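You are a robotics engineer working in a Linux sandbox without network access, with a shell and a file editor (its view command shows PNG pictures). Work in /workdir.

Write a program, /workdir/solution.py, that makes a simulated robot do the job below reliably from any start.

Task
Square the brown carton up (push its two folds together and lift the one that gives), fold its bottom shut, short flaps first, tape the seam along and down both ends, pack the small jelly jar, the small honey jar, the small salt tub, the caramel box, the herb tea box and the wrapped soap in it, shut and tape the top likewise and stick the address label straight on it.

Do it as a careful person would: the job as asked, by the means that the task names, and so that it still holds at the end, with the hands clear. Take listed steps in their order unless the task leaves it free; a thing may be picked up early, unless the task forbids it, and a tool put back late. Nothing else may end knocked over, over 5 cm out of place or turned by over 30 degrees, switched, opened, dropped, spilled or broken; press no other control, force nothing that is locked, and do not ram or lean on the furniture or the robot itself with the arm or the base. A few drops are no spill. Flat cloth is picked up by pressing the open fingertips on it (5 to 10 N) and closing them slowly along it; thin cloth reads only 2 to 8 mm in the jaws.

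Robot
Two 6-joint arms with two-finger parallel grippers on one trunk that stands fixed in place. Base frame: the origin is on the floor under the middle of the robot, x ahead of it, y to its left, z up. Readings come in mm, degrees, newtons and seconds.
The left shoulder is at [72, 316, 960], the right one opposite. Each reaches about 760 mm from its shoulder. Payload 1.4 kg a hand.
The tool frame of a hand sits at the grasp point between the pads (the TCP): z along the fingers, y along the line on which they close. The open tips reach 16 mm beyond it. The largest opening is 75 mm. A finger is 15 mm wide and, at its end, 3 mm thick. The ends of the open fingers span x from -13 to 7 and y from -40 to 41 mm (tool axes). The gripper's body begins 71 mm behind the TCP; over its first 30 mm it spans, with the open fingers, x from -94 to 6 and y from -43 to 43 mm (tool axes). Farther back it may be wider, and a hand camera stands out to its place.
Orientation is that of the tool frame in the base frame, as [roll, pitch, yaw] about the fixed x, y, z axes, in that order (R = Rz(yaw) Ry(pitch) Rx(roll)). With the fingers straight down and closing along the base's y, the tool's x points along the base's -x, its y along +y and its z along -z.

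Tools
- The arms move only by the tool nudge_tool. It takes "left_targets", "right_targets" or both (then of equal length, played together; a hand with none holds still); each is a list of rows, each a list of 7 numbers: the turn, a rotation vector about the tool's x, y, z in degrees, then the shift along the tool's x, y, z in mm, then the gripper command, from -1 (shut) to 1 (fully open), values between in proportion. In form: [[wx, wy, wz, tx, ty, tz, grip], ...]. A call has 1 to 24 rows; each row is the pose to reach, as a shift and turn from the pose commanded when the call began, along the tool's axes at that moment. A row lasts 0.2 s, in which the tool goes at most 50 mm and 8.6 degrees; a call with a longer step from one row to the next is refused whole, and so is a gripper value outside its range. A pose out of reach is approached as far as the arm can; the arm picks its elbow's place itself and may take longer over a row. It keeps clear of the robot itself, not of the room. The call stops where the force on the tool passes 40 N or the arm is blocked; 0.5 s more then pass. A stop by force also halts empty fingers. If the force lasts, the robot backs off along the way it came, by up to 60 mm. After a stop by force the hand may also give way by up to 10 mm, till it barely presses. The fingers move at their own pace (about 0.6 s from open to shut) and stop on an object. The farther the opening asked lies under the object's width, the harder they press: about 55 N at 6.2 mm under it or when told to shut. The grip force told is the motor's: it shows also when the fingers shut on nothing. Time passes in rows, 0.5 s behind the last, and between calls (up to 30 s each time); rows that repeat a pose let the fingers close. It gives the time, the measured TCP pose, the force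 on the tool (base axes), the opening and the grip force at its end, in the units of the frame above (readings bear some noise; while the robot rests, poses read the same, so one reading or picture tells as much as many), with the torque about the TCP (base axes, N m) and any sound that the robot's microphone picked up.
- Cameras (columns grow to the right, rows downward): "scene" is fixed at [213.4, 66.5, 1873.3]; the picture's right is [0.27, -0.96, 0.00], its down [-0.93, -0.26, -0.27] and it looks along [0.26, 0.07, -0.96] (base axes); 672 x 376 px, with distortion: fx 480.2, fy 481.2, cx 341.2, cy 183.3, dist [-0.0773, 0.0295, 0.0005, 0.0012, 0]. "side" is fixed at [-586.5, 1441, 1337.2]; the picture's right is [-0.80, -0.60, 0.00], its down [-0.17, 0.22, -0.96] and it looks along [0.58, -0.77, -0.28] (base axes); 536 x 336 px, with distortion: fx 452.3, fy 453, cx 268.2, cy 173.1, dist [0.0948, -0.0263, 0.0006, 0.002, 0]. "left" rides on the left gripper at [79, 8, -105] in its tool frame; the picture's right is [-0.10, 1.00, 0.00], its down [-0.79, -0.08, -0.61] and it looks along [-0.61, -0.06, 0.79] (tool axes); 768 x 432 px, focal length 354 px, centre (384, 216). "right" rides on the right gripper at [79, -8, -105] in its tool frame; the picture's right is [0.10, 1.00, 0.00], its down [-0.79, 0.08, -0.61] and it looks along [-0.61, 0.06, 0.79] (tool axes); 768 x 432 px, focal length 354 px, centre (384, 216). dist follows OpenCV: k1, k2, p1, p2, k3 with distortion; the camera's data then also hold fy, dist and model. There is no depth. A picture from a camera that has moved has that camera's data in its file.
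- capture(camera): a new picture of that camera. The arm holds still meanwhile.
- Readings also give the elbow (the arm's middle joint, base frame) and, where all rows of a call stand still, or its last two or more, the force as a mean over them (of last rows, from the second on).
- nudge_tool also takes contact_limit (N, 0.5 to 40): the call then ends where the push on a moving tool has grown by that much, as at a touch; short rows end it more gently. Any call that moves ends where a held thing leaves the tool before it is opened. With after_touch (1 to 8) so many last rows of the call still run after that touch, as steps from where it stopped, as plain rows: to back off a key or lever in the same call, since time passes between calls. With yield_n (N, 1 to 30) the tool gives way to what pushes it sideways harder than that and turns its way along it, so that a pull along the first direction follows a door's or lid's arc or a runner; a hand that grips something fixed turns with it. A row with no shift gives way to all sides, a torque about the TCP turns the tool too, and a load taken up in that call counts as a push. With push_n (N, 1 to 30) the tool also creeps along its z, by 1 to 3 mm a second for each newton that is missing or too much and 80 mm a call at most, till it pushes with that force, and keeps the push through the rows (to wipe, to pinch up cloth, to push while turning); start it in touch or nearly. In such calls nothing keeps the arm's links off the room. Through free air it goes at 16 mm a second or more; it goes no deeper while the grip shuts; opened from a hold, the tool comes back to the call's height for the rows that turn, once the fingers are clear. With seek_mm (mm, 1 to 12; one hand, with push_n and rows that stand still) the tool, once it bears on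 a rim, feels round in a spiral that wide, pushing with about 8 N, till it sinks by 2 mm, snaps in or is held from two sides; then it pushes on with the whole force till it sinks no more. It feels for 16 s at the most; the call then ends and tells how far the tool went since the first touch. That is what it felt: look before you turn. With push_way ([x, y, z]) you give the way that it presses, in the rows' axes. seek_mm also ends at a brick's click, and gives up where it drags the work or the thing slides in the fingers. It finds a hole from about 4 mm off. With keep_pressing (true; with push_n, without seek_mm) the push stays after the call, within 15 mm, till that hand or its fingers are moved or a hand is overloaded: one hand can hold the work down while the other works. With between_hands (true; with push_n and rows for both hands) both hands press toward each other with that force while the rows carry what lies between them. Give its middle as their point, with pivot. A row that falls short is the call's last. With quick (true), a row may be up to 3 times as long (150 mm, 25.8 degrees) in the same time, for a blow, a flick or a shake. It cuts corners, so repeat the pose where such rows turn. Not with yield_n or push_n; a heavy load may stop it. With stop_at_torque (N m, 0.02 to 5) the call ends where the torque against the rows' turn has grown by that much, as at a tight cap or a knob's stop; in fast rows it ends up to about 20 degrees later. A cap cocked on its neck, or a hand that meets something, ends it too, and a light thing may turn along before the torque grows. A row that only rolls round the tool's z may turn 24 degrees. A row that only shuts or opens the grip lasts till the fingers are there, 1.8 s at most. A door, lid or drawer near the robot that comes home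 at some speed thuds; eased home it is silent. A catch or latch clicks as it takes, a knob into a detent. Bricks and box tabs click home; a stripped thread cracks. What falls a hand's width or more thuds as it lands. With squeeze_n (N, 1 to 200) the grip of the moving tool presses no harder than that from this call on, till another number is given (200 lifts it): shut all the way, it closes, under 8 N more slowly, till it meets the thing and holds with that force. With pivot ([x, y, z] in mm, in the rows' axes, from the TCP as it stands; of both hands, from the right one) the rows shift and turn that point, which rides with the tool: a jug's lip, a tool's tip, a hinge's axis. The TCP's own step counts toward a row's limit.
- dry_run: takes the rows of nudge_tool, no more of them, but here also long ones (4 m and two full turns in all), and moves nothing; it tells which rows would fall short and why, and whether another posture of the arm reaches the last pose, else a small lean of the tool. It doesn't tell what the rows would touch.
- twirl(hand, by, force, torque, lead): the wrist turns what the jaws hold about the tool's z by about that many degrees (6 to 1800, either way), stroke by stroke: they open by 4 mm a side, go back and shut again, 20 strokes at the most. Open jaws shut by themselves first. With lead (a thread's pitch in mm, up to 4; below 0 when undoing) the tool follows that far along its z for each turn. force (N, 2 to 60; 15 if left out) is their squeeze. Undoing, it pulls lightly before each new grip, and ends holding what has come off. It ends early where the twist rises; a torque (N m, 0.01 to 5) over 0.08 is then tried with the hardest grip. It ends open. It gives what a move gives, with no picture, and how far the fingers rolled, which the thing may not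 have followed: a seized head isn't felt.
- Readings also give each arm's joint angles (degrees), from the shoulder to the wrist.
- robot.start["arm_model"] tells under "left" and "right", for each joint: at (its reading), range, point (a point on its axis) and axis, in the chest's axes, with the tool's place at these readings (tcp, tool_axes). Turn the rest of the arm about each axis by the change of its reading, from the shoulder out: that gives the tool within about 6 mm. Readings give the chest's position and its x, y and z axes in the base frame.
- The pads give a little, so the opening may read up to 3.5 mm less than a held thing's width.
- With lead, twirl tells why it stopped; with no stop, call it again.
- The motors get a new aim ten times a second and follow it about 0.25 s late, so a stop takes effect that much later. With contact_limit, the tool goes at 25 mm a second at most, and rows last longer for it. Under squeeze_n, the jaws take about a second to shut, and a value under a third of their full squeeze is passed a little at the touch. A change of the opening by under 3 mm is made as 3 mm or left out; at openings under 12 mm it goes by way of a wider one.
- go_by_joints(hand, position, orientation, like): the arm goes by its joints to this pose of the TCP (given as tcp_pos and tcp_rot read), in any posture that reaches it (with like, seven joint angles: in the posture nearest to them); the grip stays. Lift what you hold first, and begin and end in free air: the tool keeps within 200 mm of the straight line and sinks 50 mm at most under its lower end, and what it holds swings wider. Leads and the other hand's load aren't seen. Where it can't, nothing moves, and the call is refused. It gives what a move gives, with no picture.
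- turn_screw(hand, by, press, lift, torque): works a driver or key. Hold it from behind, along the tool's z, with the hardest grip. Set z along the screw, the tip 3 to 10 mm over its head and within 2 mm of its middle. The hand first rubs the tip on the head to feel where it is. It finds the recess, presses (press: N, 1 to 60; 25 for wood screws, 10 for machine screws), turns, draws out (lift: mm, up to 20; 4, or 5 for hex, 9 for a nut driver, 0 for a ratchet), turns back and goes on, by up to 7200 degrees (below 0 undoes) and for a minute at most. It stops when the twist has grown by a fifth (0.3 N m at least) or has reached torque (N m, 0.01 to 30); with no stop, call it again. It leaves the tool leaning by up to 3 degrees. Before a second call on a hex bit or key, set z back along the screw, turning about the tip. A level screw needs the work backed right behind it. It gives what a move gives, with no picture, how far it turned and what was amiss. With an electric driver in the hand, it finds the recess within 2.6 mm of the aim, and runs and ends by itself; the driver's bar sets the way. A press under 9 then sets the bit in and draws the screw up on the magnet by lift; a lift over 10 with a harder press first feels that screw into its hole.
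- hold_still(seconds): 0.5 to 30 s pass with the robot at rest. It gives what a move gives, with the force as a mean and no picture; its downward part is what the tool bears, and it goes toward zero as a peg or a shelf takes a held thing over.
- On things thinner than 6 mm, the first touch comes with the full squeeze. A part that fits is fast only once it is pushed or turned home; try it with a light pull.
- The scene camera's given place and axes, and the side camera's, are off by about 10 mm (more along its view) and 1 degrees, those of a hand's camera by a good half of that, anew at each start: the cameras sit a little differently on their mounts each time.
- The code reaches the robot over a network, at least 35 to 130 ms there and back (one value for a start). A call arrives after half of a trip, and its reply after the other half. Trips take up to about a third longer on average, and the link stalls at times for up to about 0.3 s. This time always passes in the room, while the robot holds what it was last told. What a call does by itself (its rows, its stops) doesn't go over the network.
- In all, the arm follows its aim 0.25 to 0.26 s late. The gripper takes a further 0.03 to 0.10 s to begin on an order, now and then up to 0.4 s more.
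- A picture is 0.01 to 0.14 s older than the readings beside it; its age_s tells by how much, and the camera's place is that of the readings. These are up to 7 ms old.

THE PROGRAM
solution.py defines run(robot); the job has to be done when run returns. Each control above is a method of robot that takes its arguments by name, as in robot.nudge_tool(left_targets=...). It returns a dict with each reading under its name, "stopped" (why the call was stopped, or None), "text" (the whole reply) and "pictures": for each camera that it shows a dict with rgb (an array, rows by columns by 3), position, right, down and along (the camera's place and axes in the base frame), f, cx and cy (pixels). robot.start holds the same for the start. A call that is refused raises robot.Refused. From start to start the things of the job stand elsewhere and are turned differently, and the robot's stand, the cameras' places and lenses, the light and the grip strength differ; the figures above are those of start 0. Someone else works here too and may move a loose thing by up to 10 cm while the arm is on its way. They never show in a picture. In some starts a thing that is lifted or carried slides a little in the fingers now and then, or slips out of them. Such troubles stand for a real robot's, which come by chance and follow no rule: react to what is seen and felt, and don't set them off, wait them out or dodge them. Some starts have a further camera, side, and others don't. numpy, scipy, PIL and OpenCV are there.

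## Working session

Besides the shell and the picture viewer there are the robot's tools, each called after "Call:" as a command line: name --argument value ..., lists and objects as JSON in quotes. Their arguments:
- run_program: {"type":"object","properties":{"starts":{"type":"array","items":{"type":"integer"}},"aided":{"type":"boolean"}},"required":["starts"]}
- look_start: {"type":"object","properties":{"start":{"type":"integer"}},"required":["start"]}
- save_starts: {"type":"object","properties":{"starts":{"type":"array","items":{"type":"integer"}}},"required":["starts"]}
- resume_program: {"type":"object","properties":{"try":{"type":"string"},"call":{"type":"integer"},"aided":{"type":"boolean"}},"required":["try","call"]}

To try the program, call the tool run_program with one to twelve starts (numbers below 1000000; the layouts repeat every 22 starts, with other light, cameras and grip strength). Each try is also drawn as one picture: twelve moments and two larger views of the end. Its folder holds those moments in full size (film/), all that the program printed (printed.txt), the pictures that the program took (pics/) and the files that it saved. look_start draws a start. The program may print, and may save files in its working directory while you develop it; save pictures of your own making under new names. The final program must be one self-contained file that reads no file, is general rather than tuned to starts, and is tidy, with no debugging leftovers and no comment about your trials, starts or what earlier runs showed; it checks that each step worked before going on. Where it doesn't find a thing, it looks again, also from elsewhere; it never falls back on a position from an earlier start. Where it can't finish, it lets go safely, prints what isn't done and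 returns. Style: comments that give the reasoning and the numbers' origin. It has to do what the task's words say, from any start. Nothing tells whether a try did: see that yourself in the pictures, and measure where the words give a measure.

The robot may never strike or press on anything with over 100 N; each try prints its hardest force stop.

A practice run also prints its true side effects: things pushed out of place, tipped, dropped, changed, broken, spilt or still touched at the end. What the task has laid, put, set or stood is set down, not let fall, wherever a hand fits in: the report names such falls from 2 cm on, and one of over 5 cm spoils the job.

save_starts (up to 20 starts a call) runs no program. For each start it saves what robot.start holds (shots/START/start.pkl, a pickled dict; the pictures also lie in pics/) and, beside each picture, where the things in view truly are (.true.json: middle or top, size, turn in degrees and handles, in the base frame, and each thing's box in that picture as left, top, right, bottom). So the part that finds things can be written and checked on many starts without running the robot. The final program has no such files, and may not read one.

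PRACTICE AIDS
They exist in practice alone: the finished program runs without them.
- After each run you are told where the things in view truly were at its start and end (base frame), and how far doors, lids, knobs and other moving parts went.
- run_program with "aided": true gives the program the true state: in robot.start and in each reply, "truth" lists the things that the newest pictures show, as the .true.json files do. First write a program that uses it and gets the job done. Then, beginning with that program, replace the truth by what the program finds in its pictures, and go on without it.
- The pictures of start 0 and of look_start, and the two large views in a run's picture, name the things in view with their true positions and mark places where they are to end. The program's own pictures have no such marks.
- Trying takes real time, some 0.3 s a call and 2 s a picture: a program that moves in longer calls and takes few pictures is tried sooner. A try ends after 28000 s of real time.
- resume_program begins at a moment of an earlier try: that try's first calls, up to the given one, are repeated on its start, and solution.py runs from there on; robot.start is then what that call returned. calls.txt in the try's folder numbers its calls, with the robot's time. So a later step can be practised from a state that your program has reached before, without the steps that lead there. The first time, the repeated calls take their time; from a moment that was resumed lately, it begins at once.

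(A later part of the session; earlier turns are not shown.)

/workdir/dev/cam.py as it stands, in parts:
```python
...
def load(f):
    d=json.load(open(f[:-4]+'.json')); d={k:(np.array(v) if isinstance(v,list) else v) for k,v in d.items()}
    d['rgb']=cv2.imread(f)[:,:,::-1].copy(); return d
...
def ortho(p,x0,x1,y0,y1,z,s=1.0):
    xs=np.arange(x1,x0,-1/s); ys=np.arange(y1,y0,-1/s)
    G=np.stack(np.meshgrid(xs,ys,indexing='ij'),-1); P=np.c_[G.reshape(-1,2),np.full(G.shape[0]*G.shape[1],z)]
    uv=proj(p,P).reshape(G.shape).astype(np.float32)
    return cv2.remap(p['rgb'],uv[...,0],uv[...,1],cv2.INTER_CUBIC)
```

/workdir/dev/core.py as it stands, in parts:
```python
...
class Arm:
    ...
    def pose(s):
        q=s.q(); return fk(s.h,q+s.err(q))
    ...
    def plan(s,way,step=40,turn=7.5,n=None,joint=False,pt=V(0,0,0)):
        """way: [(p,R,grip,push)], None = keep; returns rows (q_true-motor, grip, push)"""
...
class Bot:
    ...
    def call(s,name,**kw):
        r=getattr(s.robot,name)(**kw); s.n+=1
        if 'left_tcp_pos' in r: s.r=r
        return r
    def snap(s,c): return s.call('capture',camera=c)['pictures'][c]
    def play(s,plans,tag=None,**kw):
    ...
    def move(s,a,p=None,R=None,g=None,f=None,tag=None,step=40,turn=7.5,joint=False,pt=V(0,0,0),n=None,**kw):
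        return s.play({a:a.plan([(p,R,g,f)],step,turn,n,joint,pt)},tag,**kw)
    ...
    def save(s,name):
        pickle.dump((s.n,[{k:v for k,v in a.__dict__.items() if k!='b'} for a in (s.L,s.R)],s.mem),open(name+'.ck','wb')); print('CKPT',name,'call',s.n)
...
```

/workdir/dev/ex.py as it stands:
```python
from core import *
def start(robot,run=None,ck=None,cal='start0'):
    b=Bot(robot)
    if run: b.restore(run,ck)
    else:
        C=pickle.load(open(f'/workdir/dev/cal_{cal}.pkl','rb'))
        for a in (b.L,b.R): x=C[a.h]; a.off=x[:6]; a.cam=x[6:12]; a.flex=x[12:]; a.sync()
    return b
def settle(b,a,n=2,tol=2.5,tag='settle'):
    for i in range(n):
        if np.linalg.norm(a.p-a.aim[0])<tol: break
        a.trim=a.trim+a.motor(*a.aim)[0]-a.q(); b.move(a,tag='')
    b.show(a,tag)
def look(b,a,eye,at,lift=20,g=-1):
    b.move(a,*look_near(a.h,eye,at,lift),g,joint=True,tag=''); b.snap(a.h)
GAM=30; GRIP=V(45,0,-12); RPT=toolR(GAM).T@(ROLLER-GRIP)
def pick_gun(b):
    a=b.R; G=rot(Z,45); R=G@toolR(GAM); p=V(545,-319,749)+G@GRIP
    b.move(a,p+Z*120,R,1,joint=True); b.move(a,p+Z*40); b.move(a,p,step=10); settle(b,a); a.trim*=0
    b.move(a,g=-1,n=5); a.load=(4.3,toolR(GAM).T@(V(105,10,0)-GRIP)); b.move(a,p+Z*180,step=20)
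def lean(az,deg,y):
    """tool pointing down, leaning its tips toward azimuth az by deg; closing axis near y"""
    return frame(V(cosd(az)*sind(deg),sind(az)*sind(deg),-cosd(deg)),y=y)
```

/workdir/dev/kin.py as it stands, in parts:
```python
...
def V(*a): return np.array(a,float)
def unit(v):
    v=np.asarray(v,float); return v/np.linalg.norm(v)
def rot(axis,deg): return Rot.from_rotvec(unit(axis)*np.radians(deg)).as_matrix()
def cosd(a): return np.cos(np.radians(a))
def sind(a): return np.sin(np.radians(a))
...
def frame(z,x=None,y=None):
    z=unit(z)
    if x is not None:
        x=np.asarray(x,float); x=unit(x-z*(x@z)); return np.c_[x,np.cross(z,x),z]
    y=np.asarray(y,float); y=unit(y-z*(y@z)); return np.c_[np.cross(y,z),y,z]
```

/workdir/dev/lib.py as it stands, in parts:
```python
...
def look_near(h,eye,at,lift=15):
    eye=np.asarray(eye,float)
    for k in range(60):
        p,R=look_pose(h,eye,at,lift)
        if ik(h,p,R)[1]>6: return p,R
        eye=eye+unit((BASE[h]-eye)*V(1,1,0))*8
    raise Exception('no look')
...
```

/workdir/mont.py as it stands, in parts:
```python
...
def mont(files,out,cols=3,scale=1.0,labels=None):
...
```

View /workdir/start0/pics/000_scene.png

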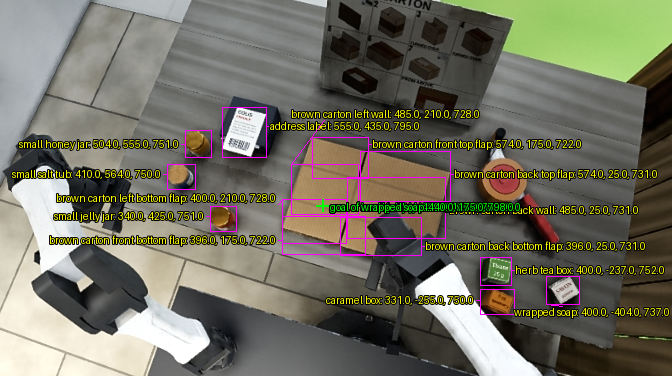

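View /workdir/start0/pics/000_side.png

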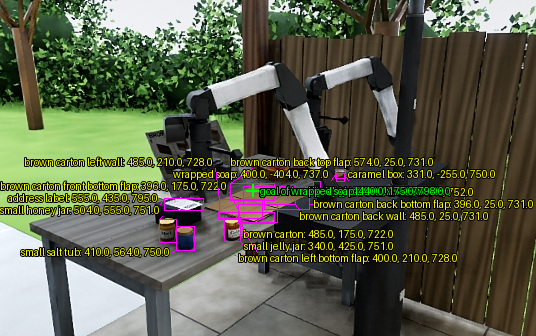

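```bash
cd /workdir; cat dev/lib.py dev/cam.py dev/vw.py mont.py; ls shots/0 shots/0/pics; cat shots/0/pics/000_scene.true.json | python3 -c "
import json,sys
d=json.load(sys.stdin)
for t in (d if isinstance(d,list) else d['things']): print(t)"
```

```text
import numpy as np, time
from kin import *
class Bot:
    def __init__(s,robot):
        s.robot=robot; s.r=robot.start; s.verbose=True
        s.grip={h:(1.0 if s.r[h+'_finger_gap']>70 else (-1.0 if s.r[h+'_gripper_force']>5 else s.r[h+'_finger_gap']/37.5-1)) for h in SIDE}
        s.n=0
    def pose(s,h): return np.array(s.r[h+'_tcp_pos'],float),Rot.from_euler('xyz',s.r[h+'_tcp_rot'],degrees=True).as_matrix()
    def q(s,h): return np.delete(np.array(s.r[h+'_joint angles'],float),2)
    def force(s,h): return np.array(s.r[h+'_wrist_force'])
    def gap(s,h): return s.r[h+'_finger_gap']
    def show(s,tag,hs=SIDE):
        for h in hs:
            print(f"#{s.n} {tag} t={s.r['clock']:.0f} {h[0]} p{s.pose(h)[0]} r{np.array(s.r[h+'_tcp_rot'])} F{s.force(h)} gap {s.gap(h)} gf {s.r[h+'_gripper_force']}",s.r['stopped'] or '',s.r.get('sound',''))
    def call(s,name,**kw):
        r=getattr(s.robot,name)(**kw); s.n+=1
        if 'left_tcp_pos' in r: s.r=r
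        return r
    def snap(s,c):
        r=s.call('capture',camera=c); return r['pictures'][c]
    def play(s,paths,**kw):
        """paths: {hand:[(p,R,grip),...]} equal length; relative to the measured pose at the start"""
        n=len(next(iter(paths.values()))); ref={h:s.pose(h) for h in paths}
        for i in range(0,n,24):
            a={}
            for h,P in paths.items():
                p0,R0=ref[h]
                a[h+'_targets']=[[*map(float,np.degrees(Rot.from_matrix(R0.T@R).as_rotvec())),*map(float,R0.T@(p-p0)),float(g)] for p,R,g in P[i:i+24]]
                ref[h]=P[i:i+24][-1][:2]; s.grip[h]=P[i:i+24][-1][2]
            r=s.call('nudge_tool',**a,**kw)
            if r['stopped']: break
        return r
    def line(s,h,way,step=40,turn=7.5,n=None):
        p0,R0=s.pose(h); g0=s.grip[h]; out=[]
        for w in way:
            p=p0 if w[0] is None else np.asarray(w[0],float); R=R0 if len(w)<2 or w[1] is None else w[1]; g=g0 if len(w)<3 else w[2]
            rv=Rot.from_matrix(R0.T@R).as_rotvec()
            k=n or max(1,int(np.ceil(max(np.linalg.norm(p-p0)/step,np.degrees(np.linalg.norm(rv))/turn))))
            out+=[(p0+(p-p0)*i/k,R0@Rot.from_rotvec(rv*i/k).as_matrix(),g) for i in range(1,k+1)]
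            p0,R0,g0=p,R,g
        return out
    def jpath(s,h,p,R,g=None):
        q0=ik(h,*s.pose(h))[0]; q1,m=ik(h,np.asarray(p,float),R)
        if m<0: print('UNREACH',h,p,q1,m)
        g=s.grip[h] if g is None else g
        for k in range(1,80):
            P=[fk(h,q0+(q1-q0)*i/k) for i in range(k+1)]
            if all(np.linalg.norm(a[0]-b[0])<45 and np.degrees(Rot.from_matrix(a[1].T@b[1]).magnitude())<8 for a,b in zip(P,P[1:])): break
        return [(a,b,g) for a,b in P[1:]]
    def both(s,paths,**kw):
        n=max(map(len,paths.values()))
        return s.play({h:P+[P[-1]]*(n-len(P)) for h,P in paths.items()},**kw)
    def move(s,h,p=None,R=None,g=None,step=40,turn=7.5,tag='move',**kw):
        P=s.line(h,[(p,R,s.grip[h] if g is None else g)],step,turn)
        m=min(ik(h,a,b)[1] for a,b,_ in P)
        if m<0: print('LIMIT',h,m,ik(h,*P[-1][:2])[0])
        r=s.play({h:P},**kw)
        if s.verbose: s.show(tag,[h])
        return r
    def jmove(s,h,p,R,g=None,tag='jmove'):
        r=s.play({h:s.jpath(h,p,R,g)})
        if s.verbose: s.show(tag,[h])
        return r
    def move2(s,L,Rr,step=40,turn=7.5,tag='move2',**kw):
        n=max(len(s.line('left',[L],step,turn)),len(s.line('right',[Rr],step,turn)))
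        r=s.play({'left':s.line('left',[L],n=n),'right':s.line('right',[Rr],n=n)},**kw)
        if s.verbose: s.show(tag)
        return r
CAM={'left':(V(79,8,-105),unit([-0.61,-0.06,0.79])),'right':(V(79,-8,-105),unit([-0.61,0.06,0.79]))}
def look_pose(h,eye,at,lift=10):
    """camera at eye sees `at` (lift deg above picture centre, away from fingers)"""
    eye=np.asarray(eye,float); d=unit(np.asarray(at,float)-eye)
    hor=d*V(1,1,0)
    if np.linalg.norm(hor)<0.2: hor=(eye-BASE[h])*V(1,1,0)
    y=unit(np.cross(Z,hor))
    z=rot(y,37.6-lift)@d
    R=frame(z,y=y)
    return eye-R@CAM[h][0],R
def look_near(h,eye,at,lift=15):
    eye=np.asarray(eye,float)
    for k in range(60):
        p,R=look_pose(h,eye,at,lift)
        if ik(h,p,R)[1]>6: return p,R
        eye=eye+unit((BASE[h]-eye)*V(1,1,0))*8
    raise Exception('no look')
def toolR(gam): return np.c_[V(-cosd(gam),0,-sind(gam)),Y,V(sind(gam),0,-cosd(gam))]
def gunR(D,al):
    u=-D*cosd(al)-Z*sind(al); v=-D*sind(al)+Z*cosd(al); return np.c_[u,v,np.cross(u,v)]
ROLLER=V(235,-33,0)
def hold(b,h,g,n=4,**kw):
    p,R=b.pose(h); r=b.play({h:[(p,R,g)]*n},**kw)
    if b.verbose: b.show('grip',[h])
    return r
def tr(b,*keys):
    for t in b.r.get('truth',[]):
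        if any(k in t['name'] for k in keys):
            n=t['name'].replace('brown carton','c').replace(' flap','').replace('bottom','B').replace('top','T')
            print('  ',n,t['now'] if 'now' in t else (t.get('centre',t.get('top')),t.get('yaw'),t.get('tilt')),end=';')
    print()
def settle(b,h,p,R,n=2,tol=3):
    v=b.verbose; b.verbose=False
    for i in range(n):
        if np.linalg.norm(b.pose(h)[0]-p)<tol: break
        b.move(h,p,R)
    b.verbose=v
    if v: b.show('settled',[h])
import json,cv2,numpy as np
from kin import *
def load(f):
    d=json.load(open(f[:-4]+'.json')); d={k:(np.array(v) if isinstance(v,list) else v) for k,v in d.items()}
    d['rgb']=cv2.imread(f)[:,:,::-1].copy(); return d
def camR(p): 
    M=np.c_[p['right'],p['down'],p['along']]; u,_,v=np.linalg.svd(M); return u@v
def Kd(p): return np.array([[p['f'],0,p['cx']],[0,p.get('fy',p['f']),p['cy']],[0,0,1.]]),np.array(p.get('dist',[0,0,0,0,0]),float)
def proj(p,P):
    K,d=Kd(p); Q=(np.asarray(P,float).reshape(-1,3)-p['position'])@camR(p)
    return cv2.projectPoints(Q,np.zeros(3),np.zeros(3),K,d)[0].reshape(-1,2)
def rays(p,uv):
    K,d=Kd(p); n=cv2.undistortPoints(np.asarray(uv,float).reshape(-1,1,2),K,d).reshape(-1,2)
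    return np.c_[n,np.ones(len(n))]@camR(p).T
def onz(p,uv,z):
    r=rays(p,uv); return p['position']+r*((z-p['position'][2])/r[:,2])[:,None]
def ortho(p,x0,x1,y0,y1,z,s=1.0):
    xs=np.arange(x1,x0,-1/s); ys=np.arange(y1,y0,-1/s)
    G=np.stack(np.meshgrid(xs,ys,indexing='ij'),-1); P=np.c_[G.reshape(-1,2),np.full(G.shape[0]*G.shape[1],z)]
    uv=proj(p,P).reshape(G.shape).astype(np.float32)
    return cv2.remap(p['rgb'],uv[...,0],uv[...,1],cv2.INTER_CUBIC)
import sys,glob,os,cv2
sys.path.insert(0,'/workdir')
from mont import mont
# usage: vw.py cols scale [run|-] patterns...   hand pictures are turned upright
cols=int(sys.argv[1]); sc=float(sys.argv[2]); run=sys.argv[3]
run=sorted(glob.glob('/workdir/runs/*'),key=lambda f:int(os.path.basename(f).split('_')[0]))[-1] if run=='-' else glob.glob('/workdir/runs/%03d_*'%int(run))[0]
fs=[]
for p in sys.argv[4:] or ['pics/*']:
    fs+=[f for f in sorted(glob.glob(run+'/'+p)) if f.endswith(('png','jpg'))]
if not sys.argv[4:]: fs=[f for f in fs if '/000_' not in f]
ims=[]
for f in fs:
    i=cv2.imread(f)
    if f.endswith(('left.png','right.png')): i=i[::-1,::-1].copy()
    ims.append(i)
mont(ims,'/workdir/v/a.png',cols,sc,[os.path.basename(f)[:-4] for f in fs]); print(run,len(fs))
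import sys,cv2,numpy as np
def mont(files,out,cols=3,scale=1.0,labels=None):
    ims=[cv2.imread(f) if isinstance(f,str) else f for f in files]
    h=max(i.shape[0] for i in ims); w=max(i.shape[1] for i in ims)
    rows=(len(ims)+cols-1)//cols
    M=np.zeros((rows*h,cols*w,3),np.uint8)
    for k,i in enumerate(ims):
        i=i.copy()
        t=labels[k] if labels else (files[k][-32:] if isinstance(files[k],str) else str(k))
        cv2.putText(i,t,(4,14),0,0.5,(0,0,0),3);cv2.putText(i,t,(4,14),0,0.5,(0,255,255),1)
        M[k//cols*h:k//cols*h+i.shape[0],k%cols*w:k%cols*w+i.shape[1]]=i
    if scale!=1: M=cv2.resize(M,None,fx=scale,fy=scale,interpolation=cv2.INTER_AREA if scale<1 else cv2.INTER_CUBIC)
    cv2.imwrite(out,M)
if __name__=='__main__':
    mont(sys.argv[4:],sys.argv[1],int(sys.argv[2]),float(sys.argv[3]))
shots/0:
pics
start.pkl

shots/0/pics:
000_left.json
000_left.png
000_left.true.json
000_right.json
000_right.png
000_right.true.json
000_scene.json
000_scene.png
000_scene.true.json
000_side.json
000_side.png
000_side.true.json
{'name': 'brown carton', 'centre': [485.0, 175.0, 722.0], 'size': [220.0, 101.0, 4.0], 'yaw': -90.0, 'tilt': 0, 'foot_top_z': [720.0, 723.0]}
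{'name': 'small jelly jar', 'centre': [340.0, 425.0, 751.0], 'size': [52.0, 51.0, 62.0], 'yaw': -107.0, 'tilt': 0, 'foot_top_z': [720.0, 782.0], 'box': [210, 206, 236, 231]}
{'name': 'brown carton inside', 'top': [440.0, 175.0, 798.0], 'size': [208.0, 138.0], 'yaw': -90.0}
{'name': 'small honey jar', 'centre': [504.0, 555.0, 751.0], 'size': [52.0, 51.0, 62.0], 'yaw': -140.0, 'tilt': 0, 'foot_top_z': [720.0, 782.0], 'box': [185, 130, 211, 157]}
{'name': 'small salt tub', 'centre': [410.0, 564.0, 750.0], 'size': [51.0, 50.0, 60.0], 'yaw': 30.0, 'tilt': 0, 'foot_top_z': [720.0, 780.0], 'box': [167, 164, 195, 189]}
{'name': 'caramel box', 'centre': [331.0, -255.0, 750.0], 'size': [52.0, 40.0, 60.0], 'yaw': 83.0, 'tilt': 0, 'foot_top_z': [720.0, 780.0], 'box': [480, 289, 514, 314]}
{'name': 'herb tea box', 'centre': [400.0, -237.0, 752.0], 'size': [50.0, 50.0, 64.0], 'yaw': -87.0, 'tilt': 0, 'foot_top_z': [720.0, 784.0], 'box': [480, 257, 511, 285]}
{'name': 'wrapped soap', 'centre': [400.0, -404.0, 737.0], 'size': [54.0, 42.0, 34.0], 'yaw': -46.0, 'tilt': 0, 'foot_top_z': [720.0, 754.0], 'box': [546, 276, 579, 304]}
{'name': 'address label', 'centre': [555.0, 435.0, 795.0], 'size': [76.0, 114.0, 0.0], 'yaw': -90.0, 'tilt': 0, 'foot_top_z': [794.0, 796.0], 'box': [222, 107, 266, 157]}
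{'name': 'brown carton back bottom flap', 'centre': [396.0, 25.0, 731.0], 'handles': [[366.0, -11.0, 731.0]], 'moves': 'turns', 'axis': [0.0, -1.0, 0.0], 'pivot': [434.0, 25.0, 731.0], 'now': 0.0, 'shut_open': [90.0, 0.0], 'box': [340, 217, 421, 255]}
{'name': 'brown carton back wall', 'centre': [485.0, 25.0, 731.0], 'moves': 'turns', 'axis': [-1.0, 0.0, 0.0], 'pivot': [485.0, -85.0, 729.0], 'now': 178.0, 'shut_open': [90.0, 0.0], 'box': [347, 177, 445, 238]}
{'name': 'brown carton front bottom flap', 'centre': [396.0, 175.0, 722.0], 'handles': [[366.0, 211.0, 722.0]], 'moves': 'turns', 'axis': [0.0, 1.0, 0.0], 'pivot': [434.0, 175.0, 722.0], 'now': 0.0, 'shut_open': [90.0, 0.0], 'box': [282, 216, 365, 254]}
{'name': 'brown carton left bottom flap', 'centre': [400.0, 210.0, 728.0], 'handles': [[370.0, 186.0, 729.0]], 'moves': 'turns', 'axis': [0.0, -1.0, 0.03], 'pivot': [438.0, 210.0, 728.0], 'now': 0.0, 'shut_open': [90.0, 0.0], 'box': [282, 199, 346, 243]}
{'name': 'brown carton back top flap', 'centre': [574.0, 25.0, 731.0], 'handles': [[604.0, 25.0, 731.0]], 'moves': 'turns', 'axis': [0.0, 1.0, 0.0], 'pivot': [536.0, 25.0, 731.0], 'now': 0.0, 'shut_open': [90.0, 0.0], 'box': [360, 151, 450, 201]}
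{'name': 'brown carton left wall', 'centre': [485.0, 210.0, 728.0], 'moves': 'turns', 'axis': [-1.0, 0.0, 0.0], 'pivot': [485.0, 135.0, 729.0], 'now': 2.0, 'shut_open': [90.0, 0.0], 'box': [291, 164, 358, 214]}
{'name': 'brown carton front top flap', 'centre': [574.0, 175.0, 722.0], 'handles': [[604.0, 175.0, 722.0]], 'moves': 'turns', 'axis': [0.0, -1.0, 0.0], 'pivot': [536.0, 175.0, 722.0], 'now': 0.0, 'shut_open': [90.0, 0.0], 'box': [312, 137, 368, 178]}
```

```bash
cd /workdir; cat > dev/lay.py <<'E'
import json,glob,cv2,numpy as np,sys,pickle
sys.path.insert(0,'/workdir/dev'); sys.path.insert(0,'/workdir')
from cam import *
from mont import mont
def things(n):
    o={}
    for f in glob.glob(f'/workdir/shots/{n}/pics/*.true.json'):
        d=json.load(open(f))
        for t in (d if isinstance(d,list) else d['things']): o[t['name']]=t
    return o
if __name__=='__main__':
    ims=[]
    for n in range(22):
        p=load(f'/workdir/shots/{n}/pics/000_scene.png'); s=0.3
        im=ortho(p,0,950,-700,800,720,s)[:,:,::-1].copy()
        px=lambda x,y:(int((800-y)*s),int((950-x)*s))
        T=things(n)
        for k,t in T.items():
            if 'size' in t and 'centre' in t and k!='brown carton':
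                c=np.array(t['centre']); R=rot(Z,t['yaw']); w,l=t['size'][:2]
                cv2.polylines(im,[np.array([px(*(c+R@V(a*w/2,b*l/2,0))[:2]) for a,b in((1,1),(1,-1),(-1,-1),(-1,1))])],True,(0,255,255),1)
        t=T.get('brown carton inside')
        if t:
            R=rot(Z,t['yaw']+90); c=np.array(t['top'])+R@V(45,-75,0)
            cv2.polylines(im,[np.array([px(*(c+R@V(a*127,b*185,0))[:2]) for a,b in((1,1),(1,-1),(-1,-1),(-1,1))])],True,(0,0,255),1)
        for y in(300,-300): cv2.circle(im,px(60,y),int(520*s),(255,0,0),1); cv2.circle(im,px(60,y),3,(255,0,0),-1)
        ims.append(im)
    mont(ims[:12],'/workdir/v/a.png',4,1,[str(i) for i in range(12)]); mont(ims[12:],'/workdir/v/b.png',4,1,[str(i) for i in range(12,22)])
E
python3 dev/lay.py
```

```text
(no output)
```

View /workdir/v/a.png

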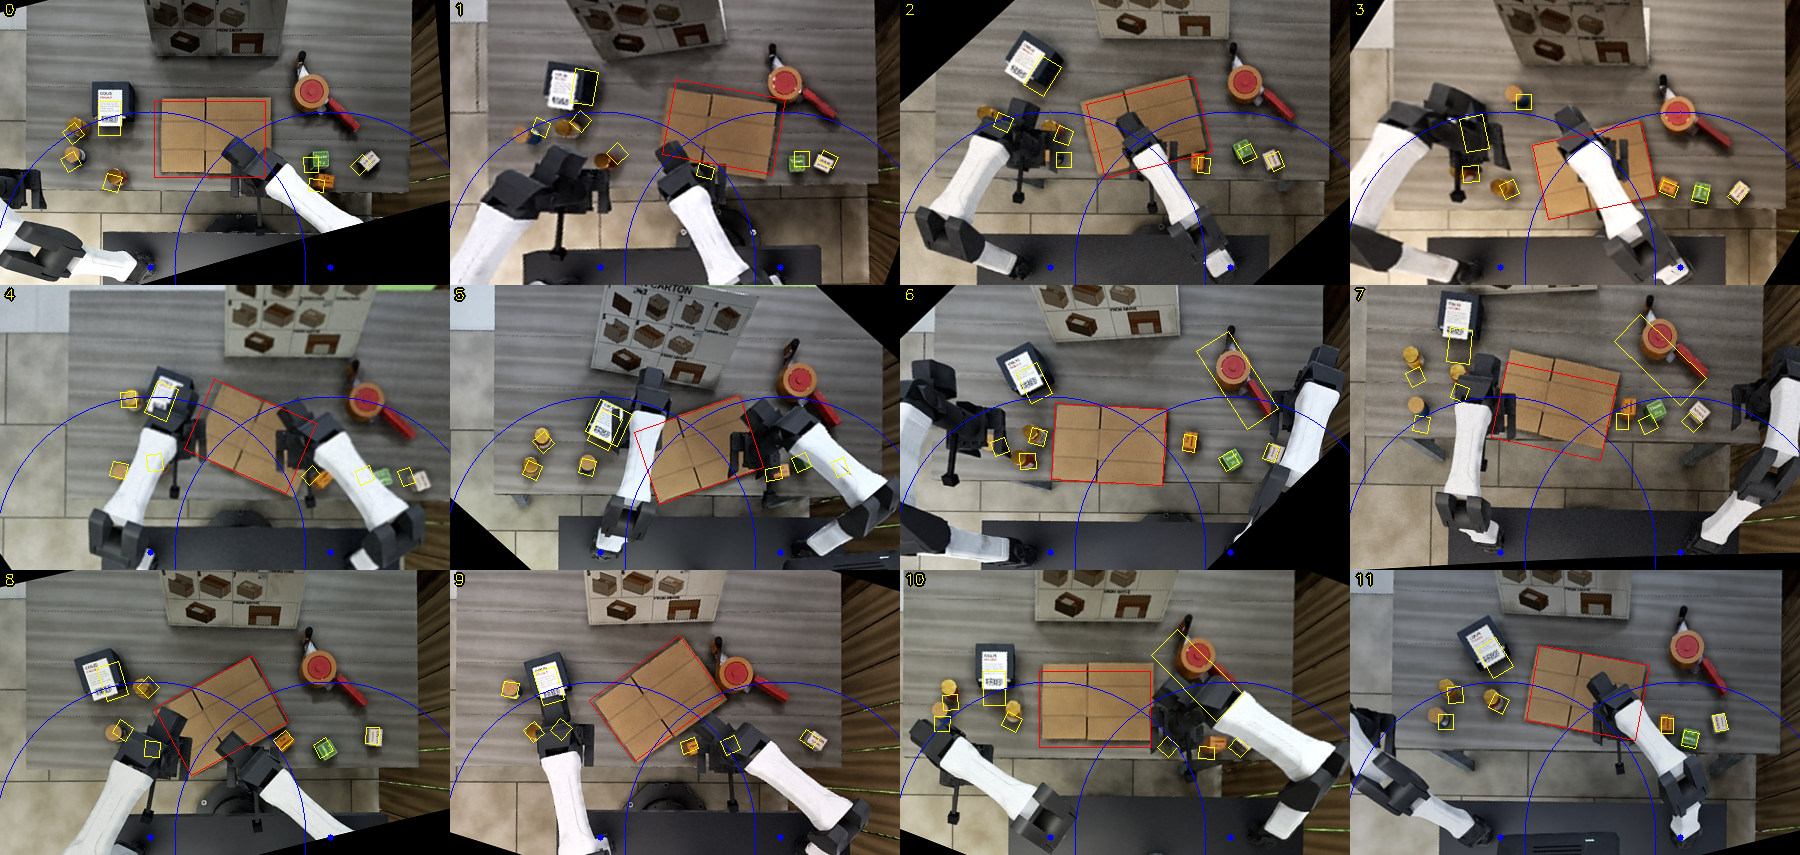

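View /workdir/v/b.png

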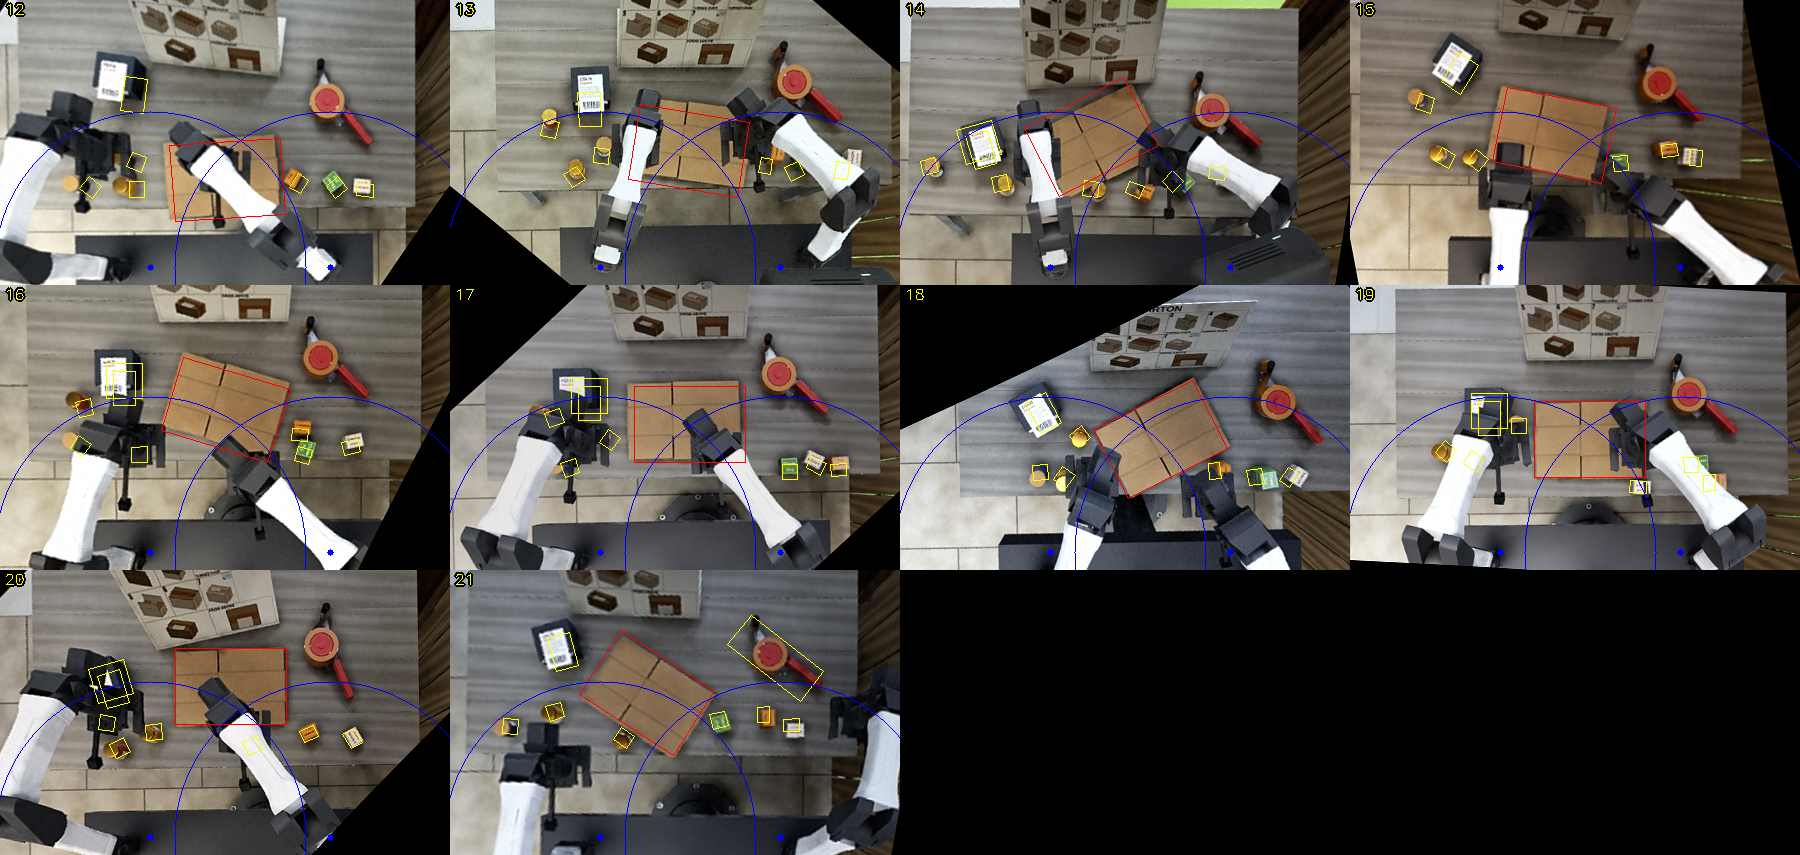

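```bash
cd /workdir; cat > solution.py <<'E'
import sys; sys.path.insert(0,'/workdir/dev')
from ex import *
def run(robot):
    b=start(robot,cal='start17'); L,R=b.L,b.R
    b.move(R,V(250,-300,1000),joint=True,tag='')
    b.move(L,V(430,200,850),frame(-Z,x=X),1,joint=True,tag='')
    b.move(R,*look_near('right',V(430,-170,960),V(430,200,960),8),-1,joint=True)
    log=[]
    for az,g in ((0,1),(-90,1),(90,1),(90,-1),(-90,-1),(-45,-1)):
        b.move(L,V(430,200,850),frame(-Z,x=V(cosd(az),sind(az),0)),g,joint=True); b.snap('right'); log.append((b.n,L.pose(),R.pose(),R.cam))
    pickle.dump(log,open('log.pkl','wb'))
E
cat dev/cal2.py | head -60
```

```text
from core import *
from cam import *
from scipy.optimize import least_squares
import sys
np.set_printoptions(precision=2)
for run in sys.argv[1:]:
  log=pickle.load(open(f'../runs/{run}/fit.pkl','rb')); out={}
  for h in SIDE:
    D=[]
    for L in log:
      if L['h']!=h or 'true' not in L or len(L['obs'][0])<90 or L['med']>.3: continue
      r=L['r']; p=np.array(r[h+'_tcp_pos']);R=Rot.from_euler('xyz',r[h+'_tcp_rot'],degrees=True).as_matrix()
      q=ik(h,p,R)[0]; D.append((q,R.T@camR(L['pic']),R.T@(L['pic']['position']-p),L['obs'],L['true'],weight(h,q),L['pic']['f']))
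    def campose(x,d):
        p,R=fk(h,d[0]+x[:6]+x[12:18]*d[5]); return p+R@(d[2]+x[6:9]),R@rv(x[9:12])@d[1]
    sig=np.r_[[2]*6,[5]*3,[.6]*3,[.2]*3,[1.5]*3]
    def res(x):
        out=[x/sig]
        for d in D:
            c,R=campose(x,d); P,e,n=[a[::6] for a in d[3]]; Q=(P-c)@R; out.append(((Q[:,:2]/Q[:,2:]*d[6]+[384,216]-e)*n).sum(1)/1.5)
        return np.concatenate(out)
    s=least_squares(res,np.zeros(18),x_scale=sig,loss='soft_l1'); x=s.x; out[h]=x
    print(run,h,len(D),np.std(s.fun[18:])*1.5,x[:6],x[6:12],x[12:])
  pickle.dump(out,open(f'cal_{run[4:]}.pkl','wb'))
print(D[0][1],D[0][2],D[5][2])
```

Call:
run_program --starts '[17]' --aided true

```text
start 17: the program ran to its end; ended at 36 s after 19 calls; force stops 0; side effects: none; picture: runs/012_start17/film.png
truly, at the start (base frame, mm): brown carton middle [485.0, 75.0, 722.0], turned -90.0 degrees; small jelly jar middle [433.0, 266.0, 751.0], turned -35.0 degrees; brown carton inside top [440.0, 75.0, 798.0], turned -90.0 degrees; small honey jar middle [507.0, 452.0, 751.0], turned -70.0 degrees; small salt tub middle [341.0, 399.0, 750.0], turned 109.0 degrees; caramel box middle [333.0, -496.0, 750.0], turned 93.0 degrees; herb tea box middle [327.0, -334.0, 752.0], turned -88.0 degrees; wrapped soap middle [347.0, -421.0, 737.0], turned 63.0 degrees; address label middle [555.0, 335.0, 795.0], turned -90.0 degrees; brown carton back bottom flap middle [396.0, -75.0, 731.0], turned to 0.0 degrees (shut 90.0, open 0.0); brown carton left bottom flap middle [400.0, 110.0, 728.0], turned to 0.0 degrees (shut 90.0, open 0.0); brown carton front bottom flap middle [396.0, 75.0, 722.0], turned to 0.0 degrees (shut 90.0, open 0.0); brown carton back wall middle [485.0,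 -75.0, 731.0], turned to 178.0 degrees (shut 90.0, open 0.0); brown carton left wall middle [485.0, 110.0, 728.0], turned to 2.0 degrees (shut 90.0, open 0.0); label feeder middle [581.0, 335.0, 757.0], turned -90.0 degrees; brown carton back top flap middle [574.0, -75.0, 731.0], turned to 0.0 degrees (shut 90.0, open 0.0)
truly, at the end (base frame, mm): brown carton middle [485.0, 75.0, 722.0], turned -90.0 degrees; small jelly jar middle [433.0, 266.0, 751.0], turned -35.0 degrees; brown carton inside top [440.0, 75.0, 798.0], turned -90.0 degrees; small honey jar middle [507.0, 452.0, 751.0], turned -70.0 degrees; small salt tub middle [341.0, 399.0, 750.0], turned 109.0 degrees; caramel box middle [333.0, -496.0, 750.0], turned 93.0 degrees; herb tea box middle [327.0, -334.0, 752.0], turned -88.0 degrees; wrapped soap middle [347.0, -421.0, 737.0], turned 63.0 degrees; address label middle [555.0, 335.0, 795.0], turned -90.0 degrees; brown carton left bottom flap middle [400.0, 110.0, 728.0], turned to 0.0 degrees (shut 90.0, open 0.0); brown carton left wall middle [485.0, 110.0, 728.0], turned to 2.0 degrees (shut 90.0, open 0.0); brown carton front bottom flap middle [396.0, 75.0, 722.0], turned to 0.0 degrees (shut 90.0, open 0.0); brown carton left top flap middle [570.0, 110.0, 728.0], turned to 0.0 degrees (shut 90.0, open 0.0); brown carton front top flap middle [574.0, 75.0, 722.0], turned to 0.0 degrees (shut 90.0, open 0.0); label feeder middle [581.0, 335.0, 757.0], turned -90.0 degrees; brown carton back bottom flap middle [396.0, -75.0, 731.0], turned to 0.0 degrees (shut 90.0, open 0.0)
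truly, parts that move: brown carton back bottom flap turns from 90 (shut) to 0 (open) degrees: 0 at the start, 0 to 0 on the way, 0 at the end; brown carton left bottom flap turns from 90 (shut) to 0 (open) degrees: 0 at the start, 0 to 0 on the way, 0 at the end; brown carton front bottom flap turns from 90 (shut) to 0 (open) degrees: 0 at the start, 0 to 0 on the way, 0 at the end; brown carton back wall turns from 90 (shut) to 0 (open) degrees: 178 at the start, 178 to 178 on the way, 178 at the end; brown carton left wall turns from 90 (shut) to 0 (open) degrees: 2 at the start, 2 to 2 on the way, 2 at the end; brown carton back top flap turns from 90 (shut) to 0 (open) degrees: 0 at the start, 0 to 0 on the way, 0 at the end; brown carton left top flap turns from 90 (shut) to 0 (open) degrees: 0 at the start, 0 to 0 on the way, 0 at the end; brown carton front top flap turns from 90 (shut) to 0 (open) degrees: 0 at the start, 0 to 0 on the way, 0 at the end
  LIMIT left -45 [  17.7   20.9  110.8   45.9   89.6 -161.8]
#4 r p[421 -41 977] err[-1 -1 0] 0deg felt[ 0.5 1.7 -0.5] gap 0.0
  LIMIT left -45 [  17.7   20.9  110.8   45.9   89.6 -161.8]
#5 l p[415 231 849] err[-15 31 -1] 46deg felt[ 0.6 -0.2 -2.1] gap 74.9
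#8 l p[429 200 850] err[-1 -0 0] 0deg felt[-0.1 0.2 0.2] gap 74.9
#11 l p[427 200 850] err[-3 0 -0] 1deg felt[-0.1 -0.2 0.5] gap 74.9
#13 l p[427 200 850] err[-3 0 0] 1deg felt[-0.1 -0.2 0.4] gap 0.0
#16 l p[429 198 849] err[-1 -2 -1] 0deg felt[0.2 0.7 2.1] gap 0.0
  LIMIT left -28 [ 12.2  21.9 109.4  46.3  89.7 147.6]
#18 l p[407 187 848] err[-23 -13 -2] 31deg felt[0 0.1 0.9] gap 0.0
```

```bash
cd /workdir; python3 dev/vw.py 3 0.85 -
```

```text
/workdir/runs/012_start17 6
```

View /workdir/v/a.png

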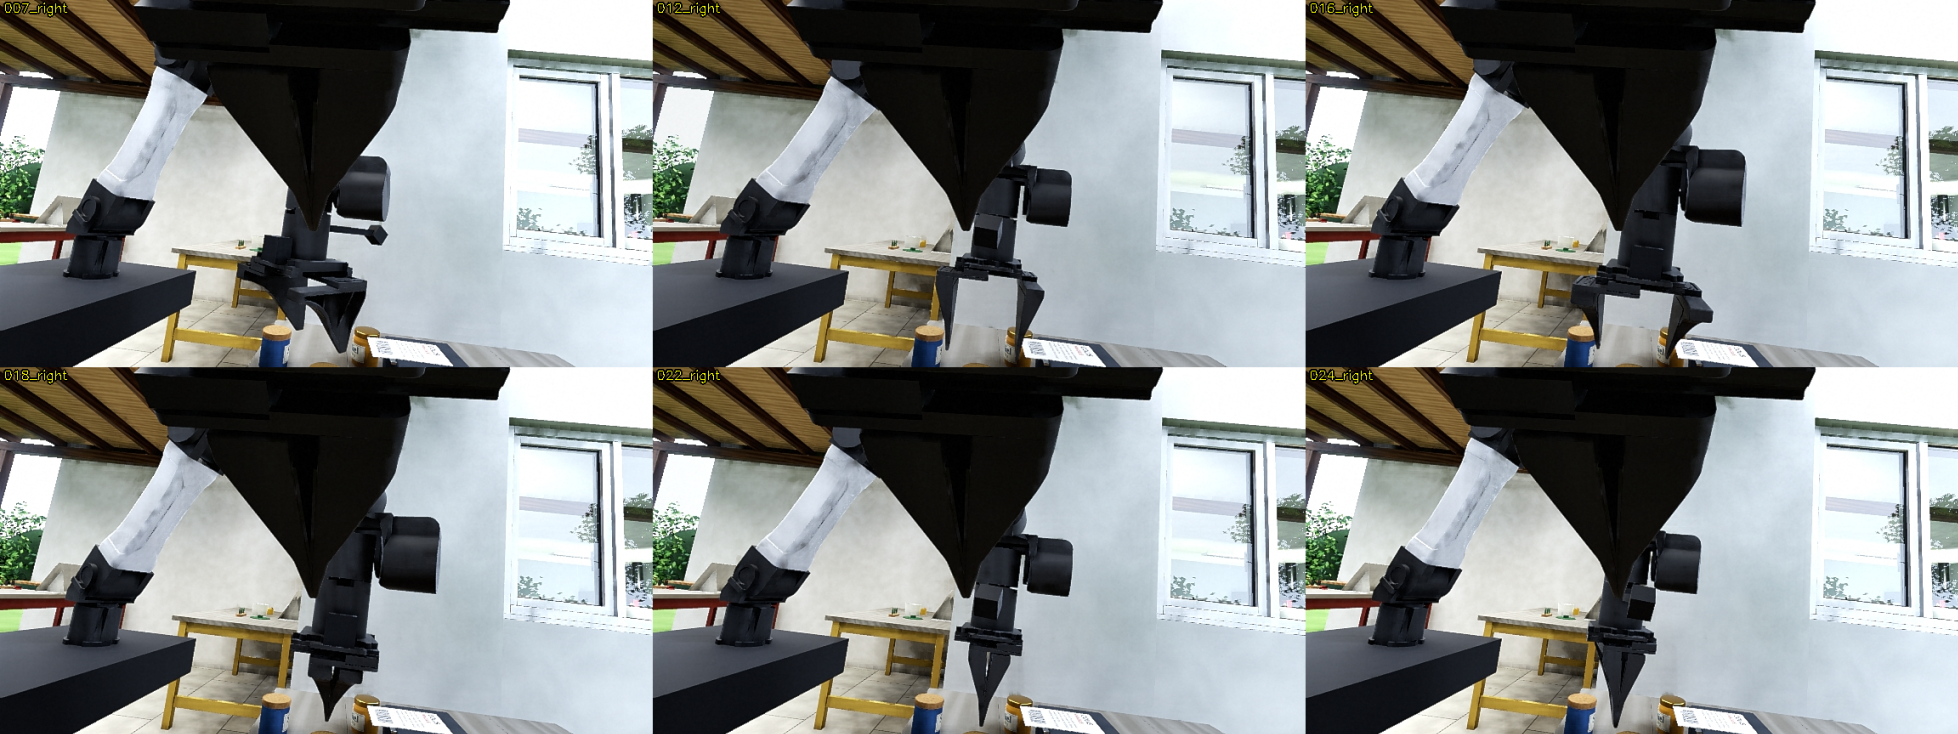

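```bash
cd /workdir; cat >> dev/ex.py <<'E'
RD=frame(-Z,x=-X)
def tool(fwd=0,side=0,spin=0,yaw=0):
    """down; spin about own axis (ccw from above), tips toward +y by side, tips forward by fwd, all in a frame yawed by yaw"""
    return rot(Z,yaw)@rot(Y,-fwd)@rot(X,side)@rot(Z,spin)@RD
def truth(b,name):
    for t in b.r.get('truth',[]):
        if t['name']==name: b.mem[name]=t
    return b.mem.get(name)
def st(b,cam='scene'):
    b.snap(cam); T={t['name']:t for t in b.r['truth']}; o=''
    for k in ('brown carton','brown carton inside'):
        if k in T: t=T[k]; o+=f" {k[6:7]}{k[13:15]} {[int(v) for v in t.get('centre',t.get('top'))]} yaw {t.get('yaw')} tilt {t.get('tilt')};"
    for k,t in sorted(T.items(),key=lambda kt:kt[0].split()[::-1]):
        if 'now' in t: o+=' '+''.join(w[0] for w in k.split()[2:4])+f"={t['now']:.0f}"
    print('    ',o)
E
cat > solution.py <<'E'
import sys; sys.path.insert(0,'/workdir/dev')
from ex import *
TIP=V(-3,0,16); PAD=V(-3,-37.5,13)
def run(robot):
    b=start(robot,cal='start17'); L,R=b.L,b.R
    b.move(L,V(330,350,950),tool(),-1,joint=True,tag='')
    b.move(R,V(485,-30,800),tool(15),1,joint=True,pt=TIP,tag=''); b.move(R,V(485,-30,732),pt=TIP,step=20,tag='')
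    b.move(R,f=V(0,0,-4),pt=TIP,n=2); b.move(R,V(485,-90,732),pt=TIP,step=15); b.move(R,V(485,-90,800),f=0*X,pt=TIP,step=20,tag=''); st(b)
    c=V(*truth(b,'brown carton inside')['top']); yl=c[1]+110; x=c[0]+45
    b.move(L,V(x,yl+20,800),tool(20),-1,joint=True,pt=TIP,tag=''); b.move(R,V(x,yl-390,800),tool(20,25),1,joint=True,pt=PAD,tag='')
    b.move(L,V(x,yl+15,721),pt=TIP,step=20); b.move(R,V(x,yl-385,724),pt=PAD,step=20)
    b.move(L,V(x,yl+3,720),f=V(0,0,-2),pt=TIP,n=2);  b.move(R,V(x,yl-370,723),pt=PAD,n=2)
    b.play({L:L.plan([(None,None,None,V(0,-4,-2))],pt=TIP,n=3),R:R.plan([(None,None,None,V(0,4,0))],pt=PAD,n=3)})
    b.snap('right'); b.snap('left'); st(b)
    b.save('touch')
    for th,f in ((8,4),(16,3),(30,2),(45,1.5),(60,1.5),(75,1.5),(90,1.5),(105,1.5)):
        d=unit(V(0,220+150*cosd(th),-150*sind(th)))
        b.play({L:L.plan([(V(x,yl+3,720),tool(20,-max(0,th-60)),None,V(0,-f*d[1],-1))],pt=TIP,n=4),
                R:R.plan([(V(x,yl-220-150*cosd(th),720+150*sind(th))-Z*min(th/3,25),None,None,d*f)],pt=PAD,n=4)},tag=th); st(b)
        if th in(16,60,105): b.snap('right')
    b.save('sq')
    b.move(R,V(x,yl-270,920),f=0*X,pt=PAD,step=10); st(b)
    b.call('hold_still',seconds=10); st(b)
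E
```

```text
(no output)
```

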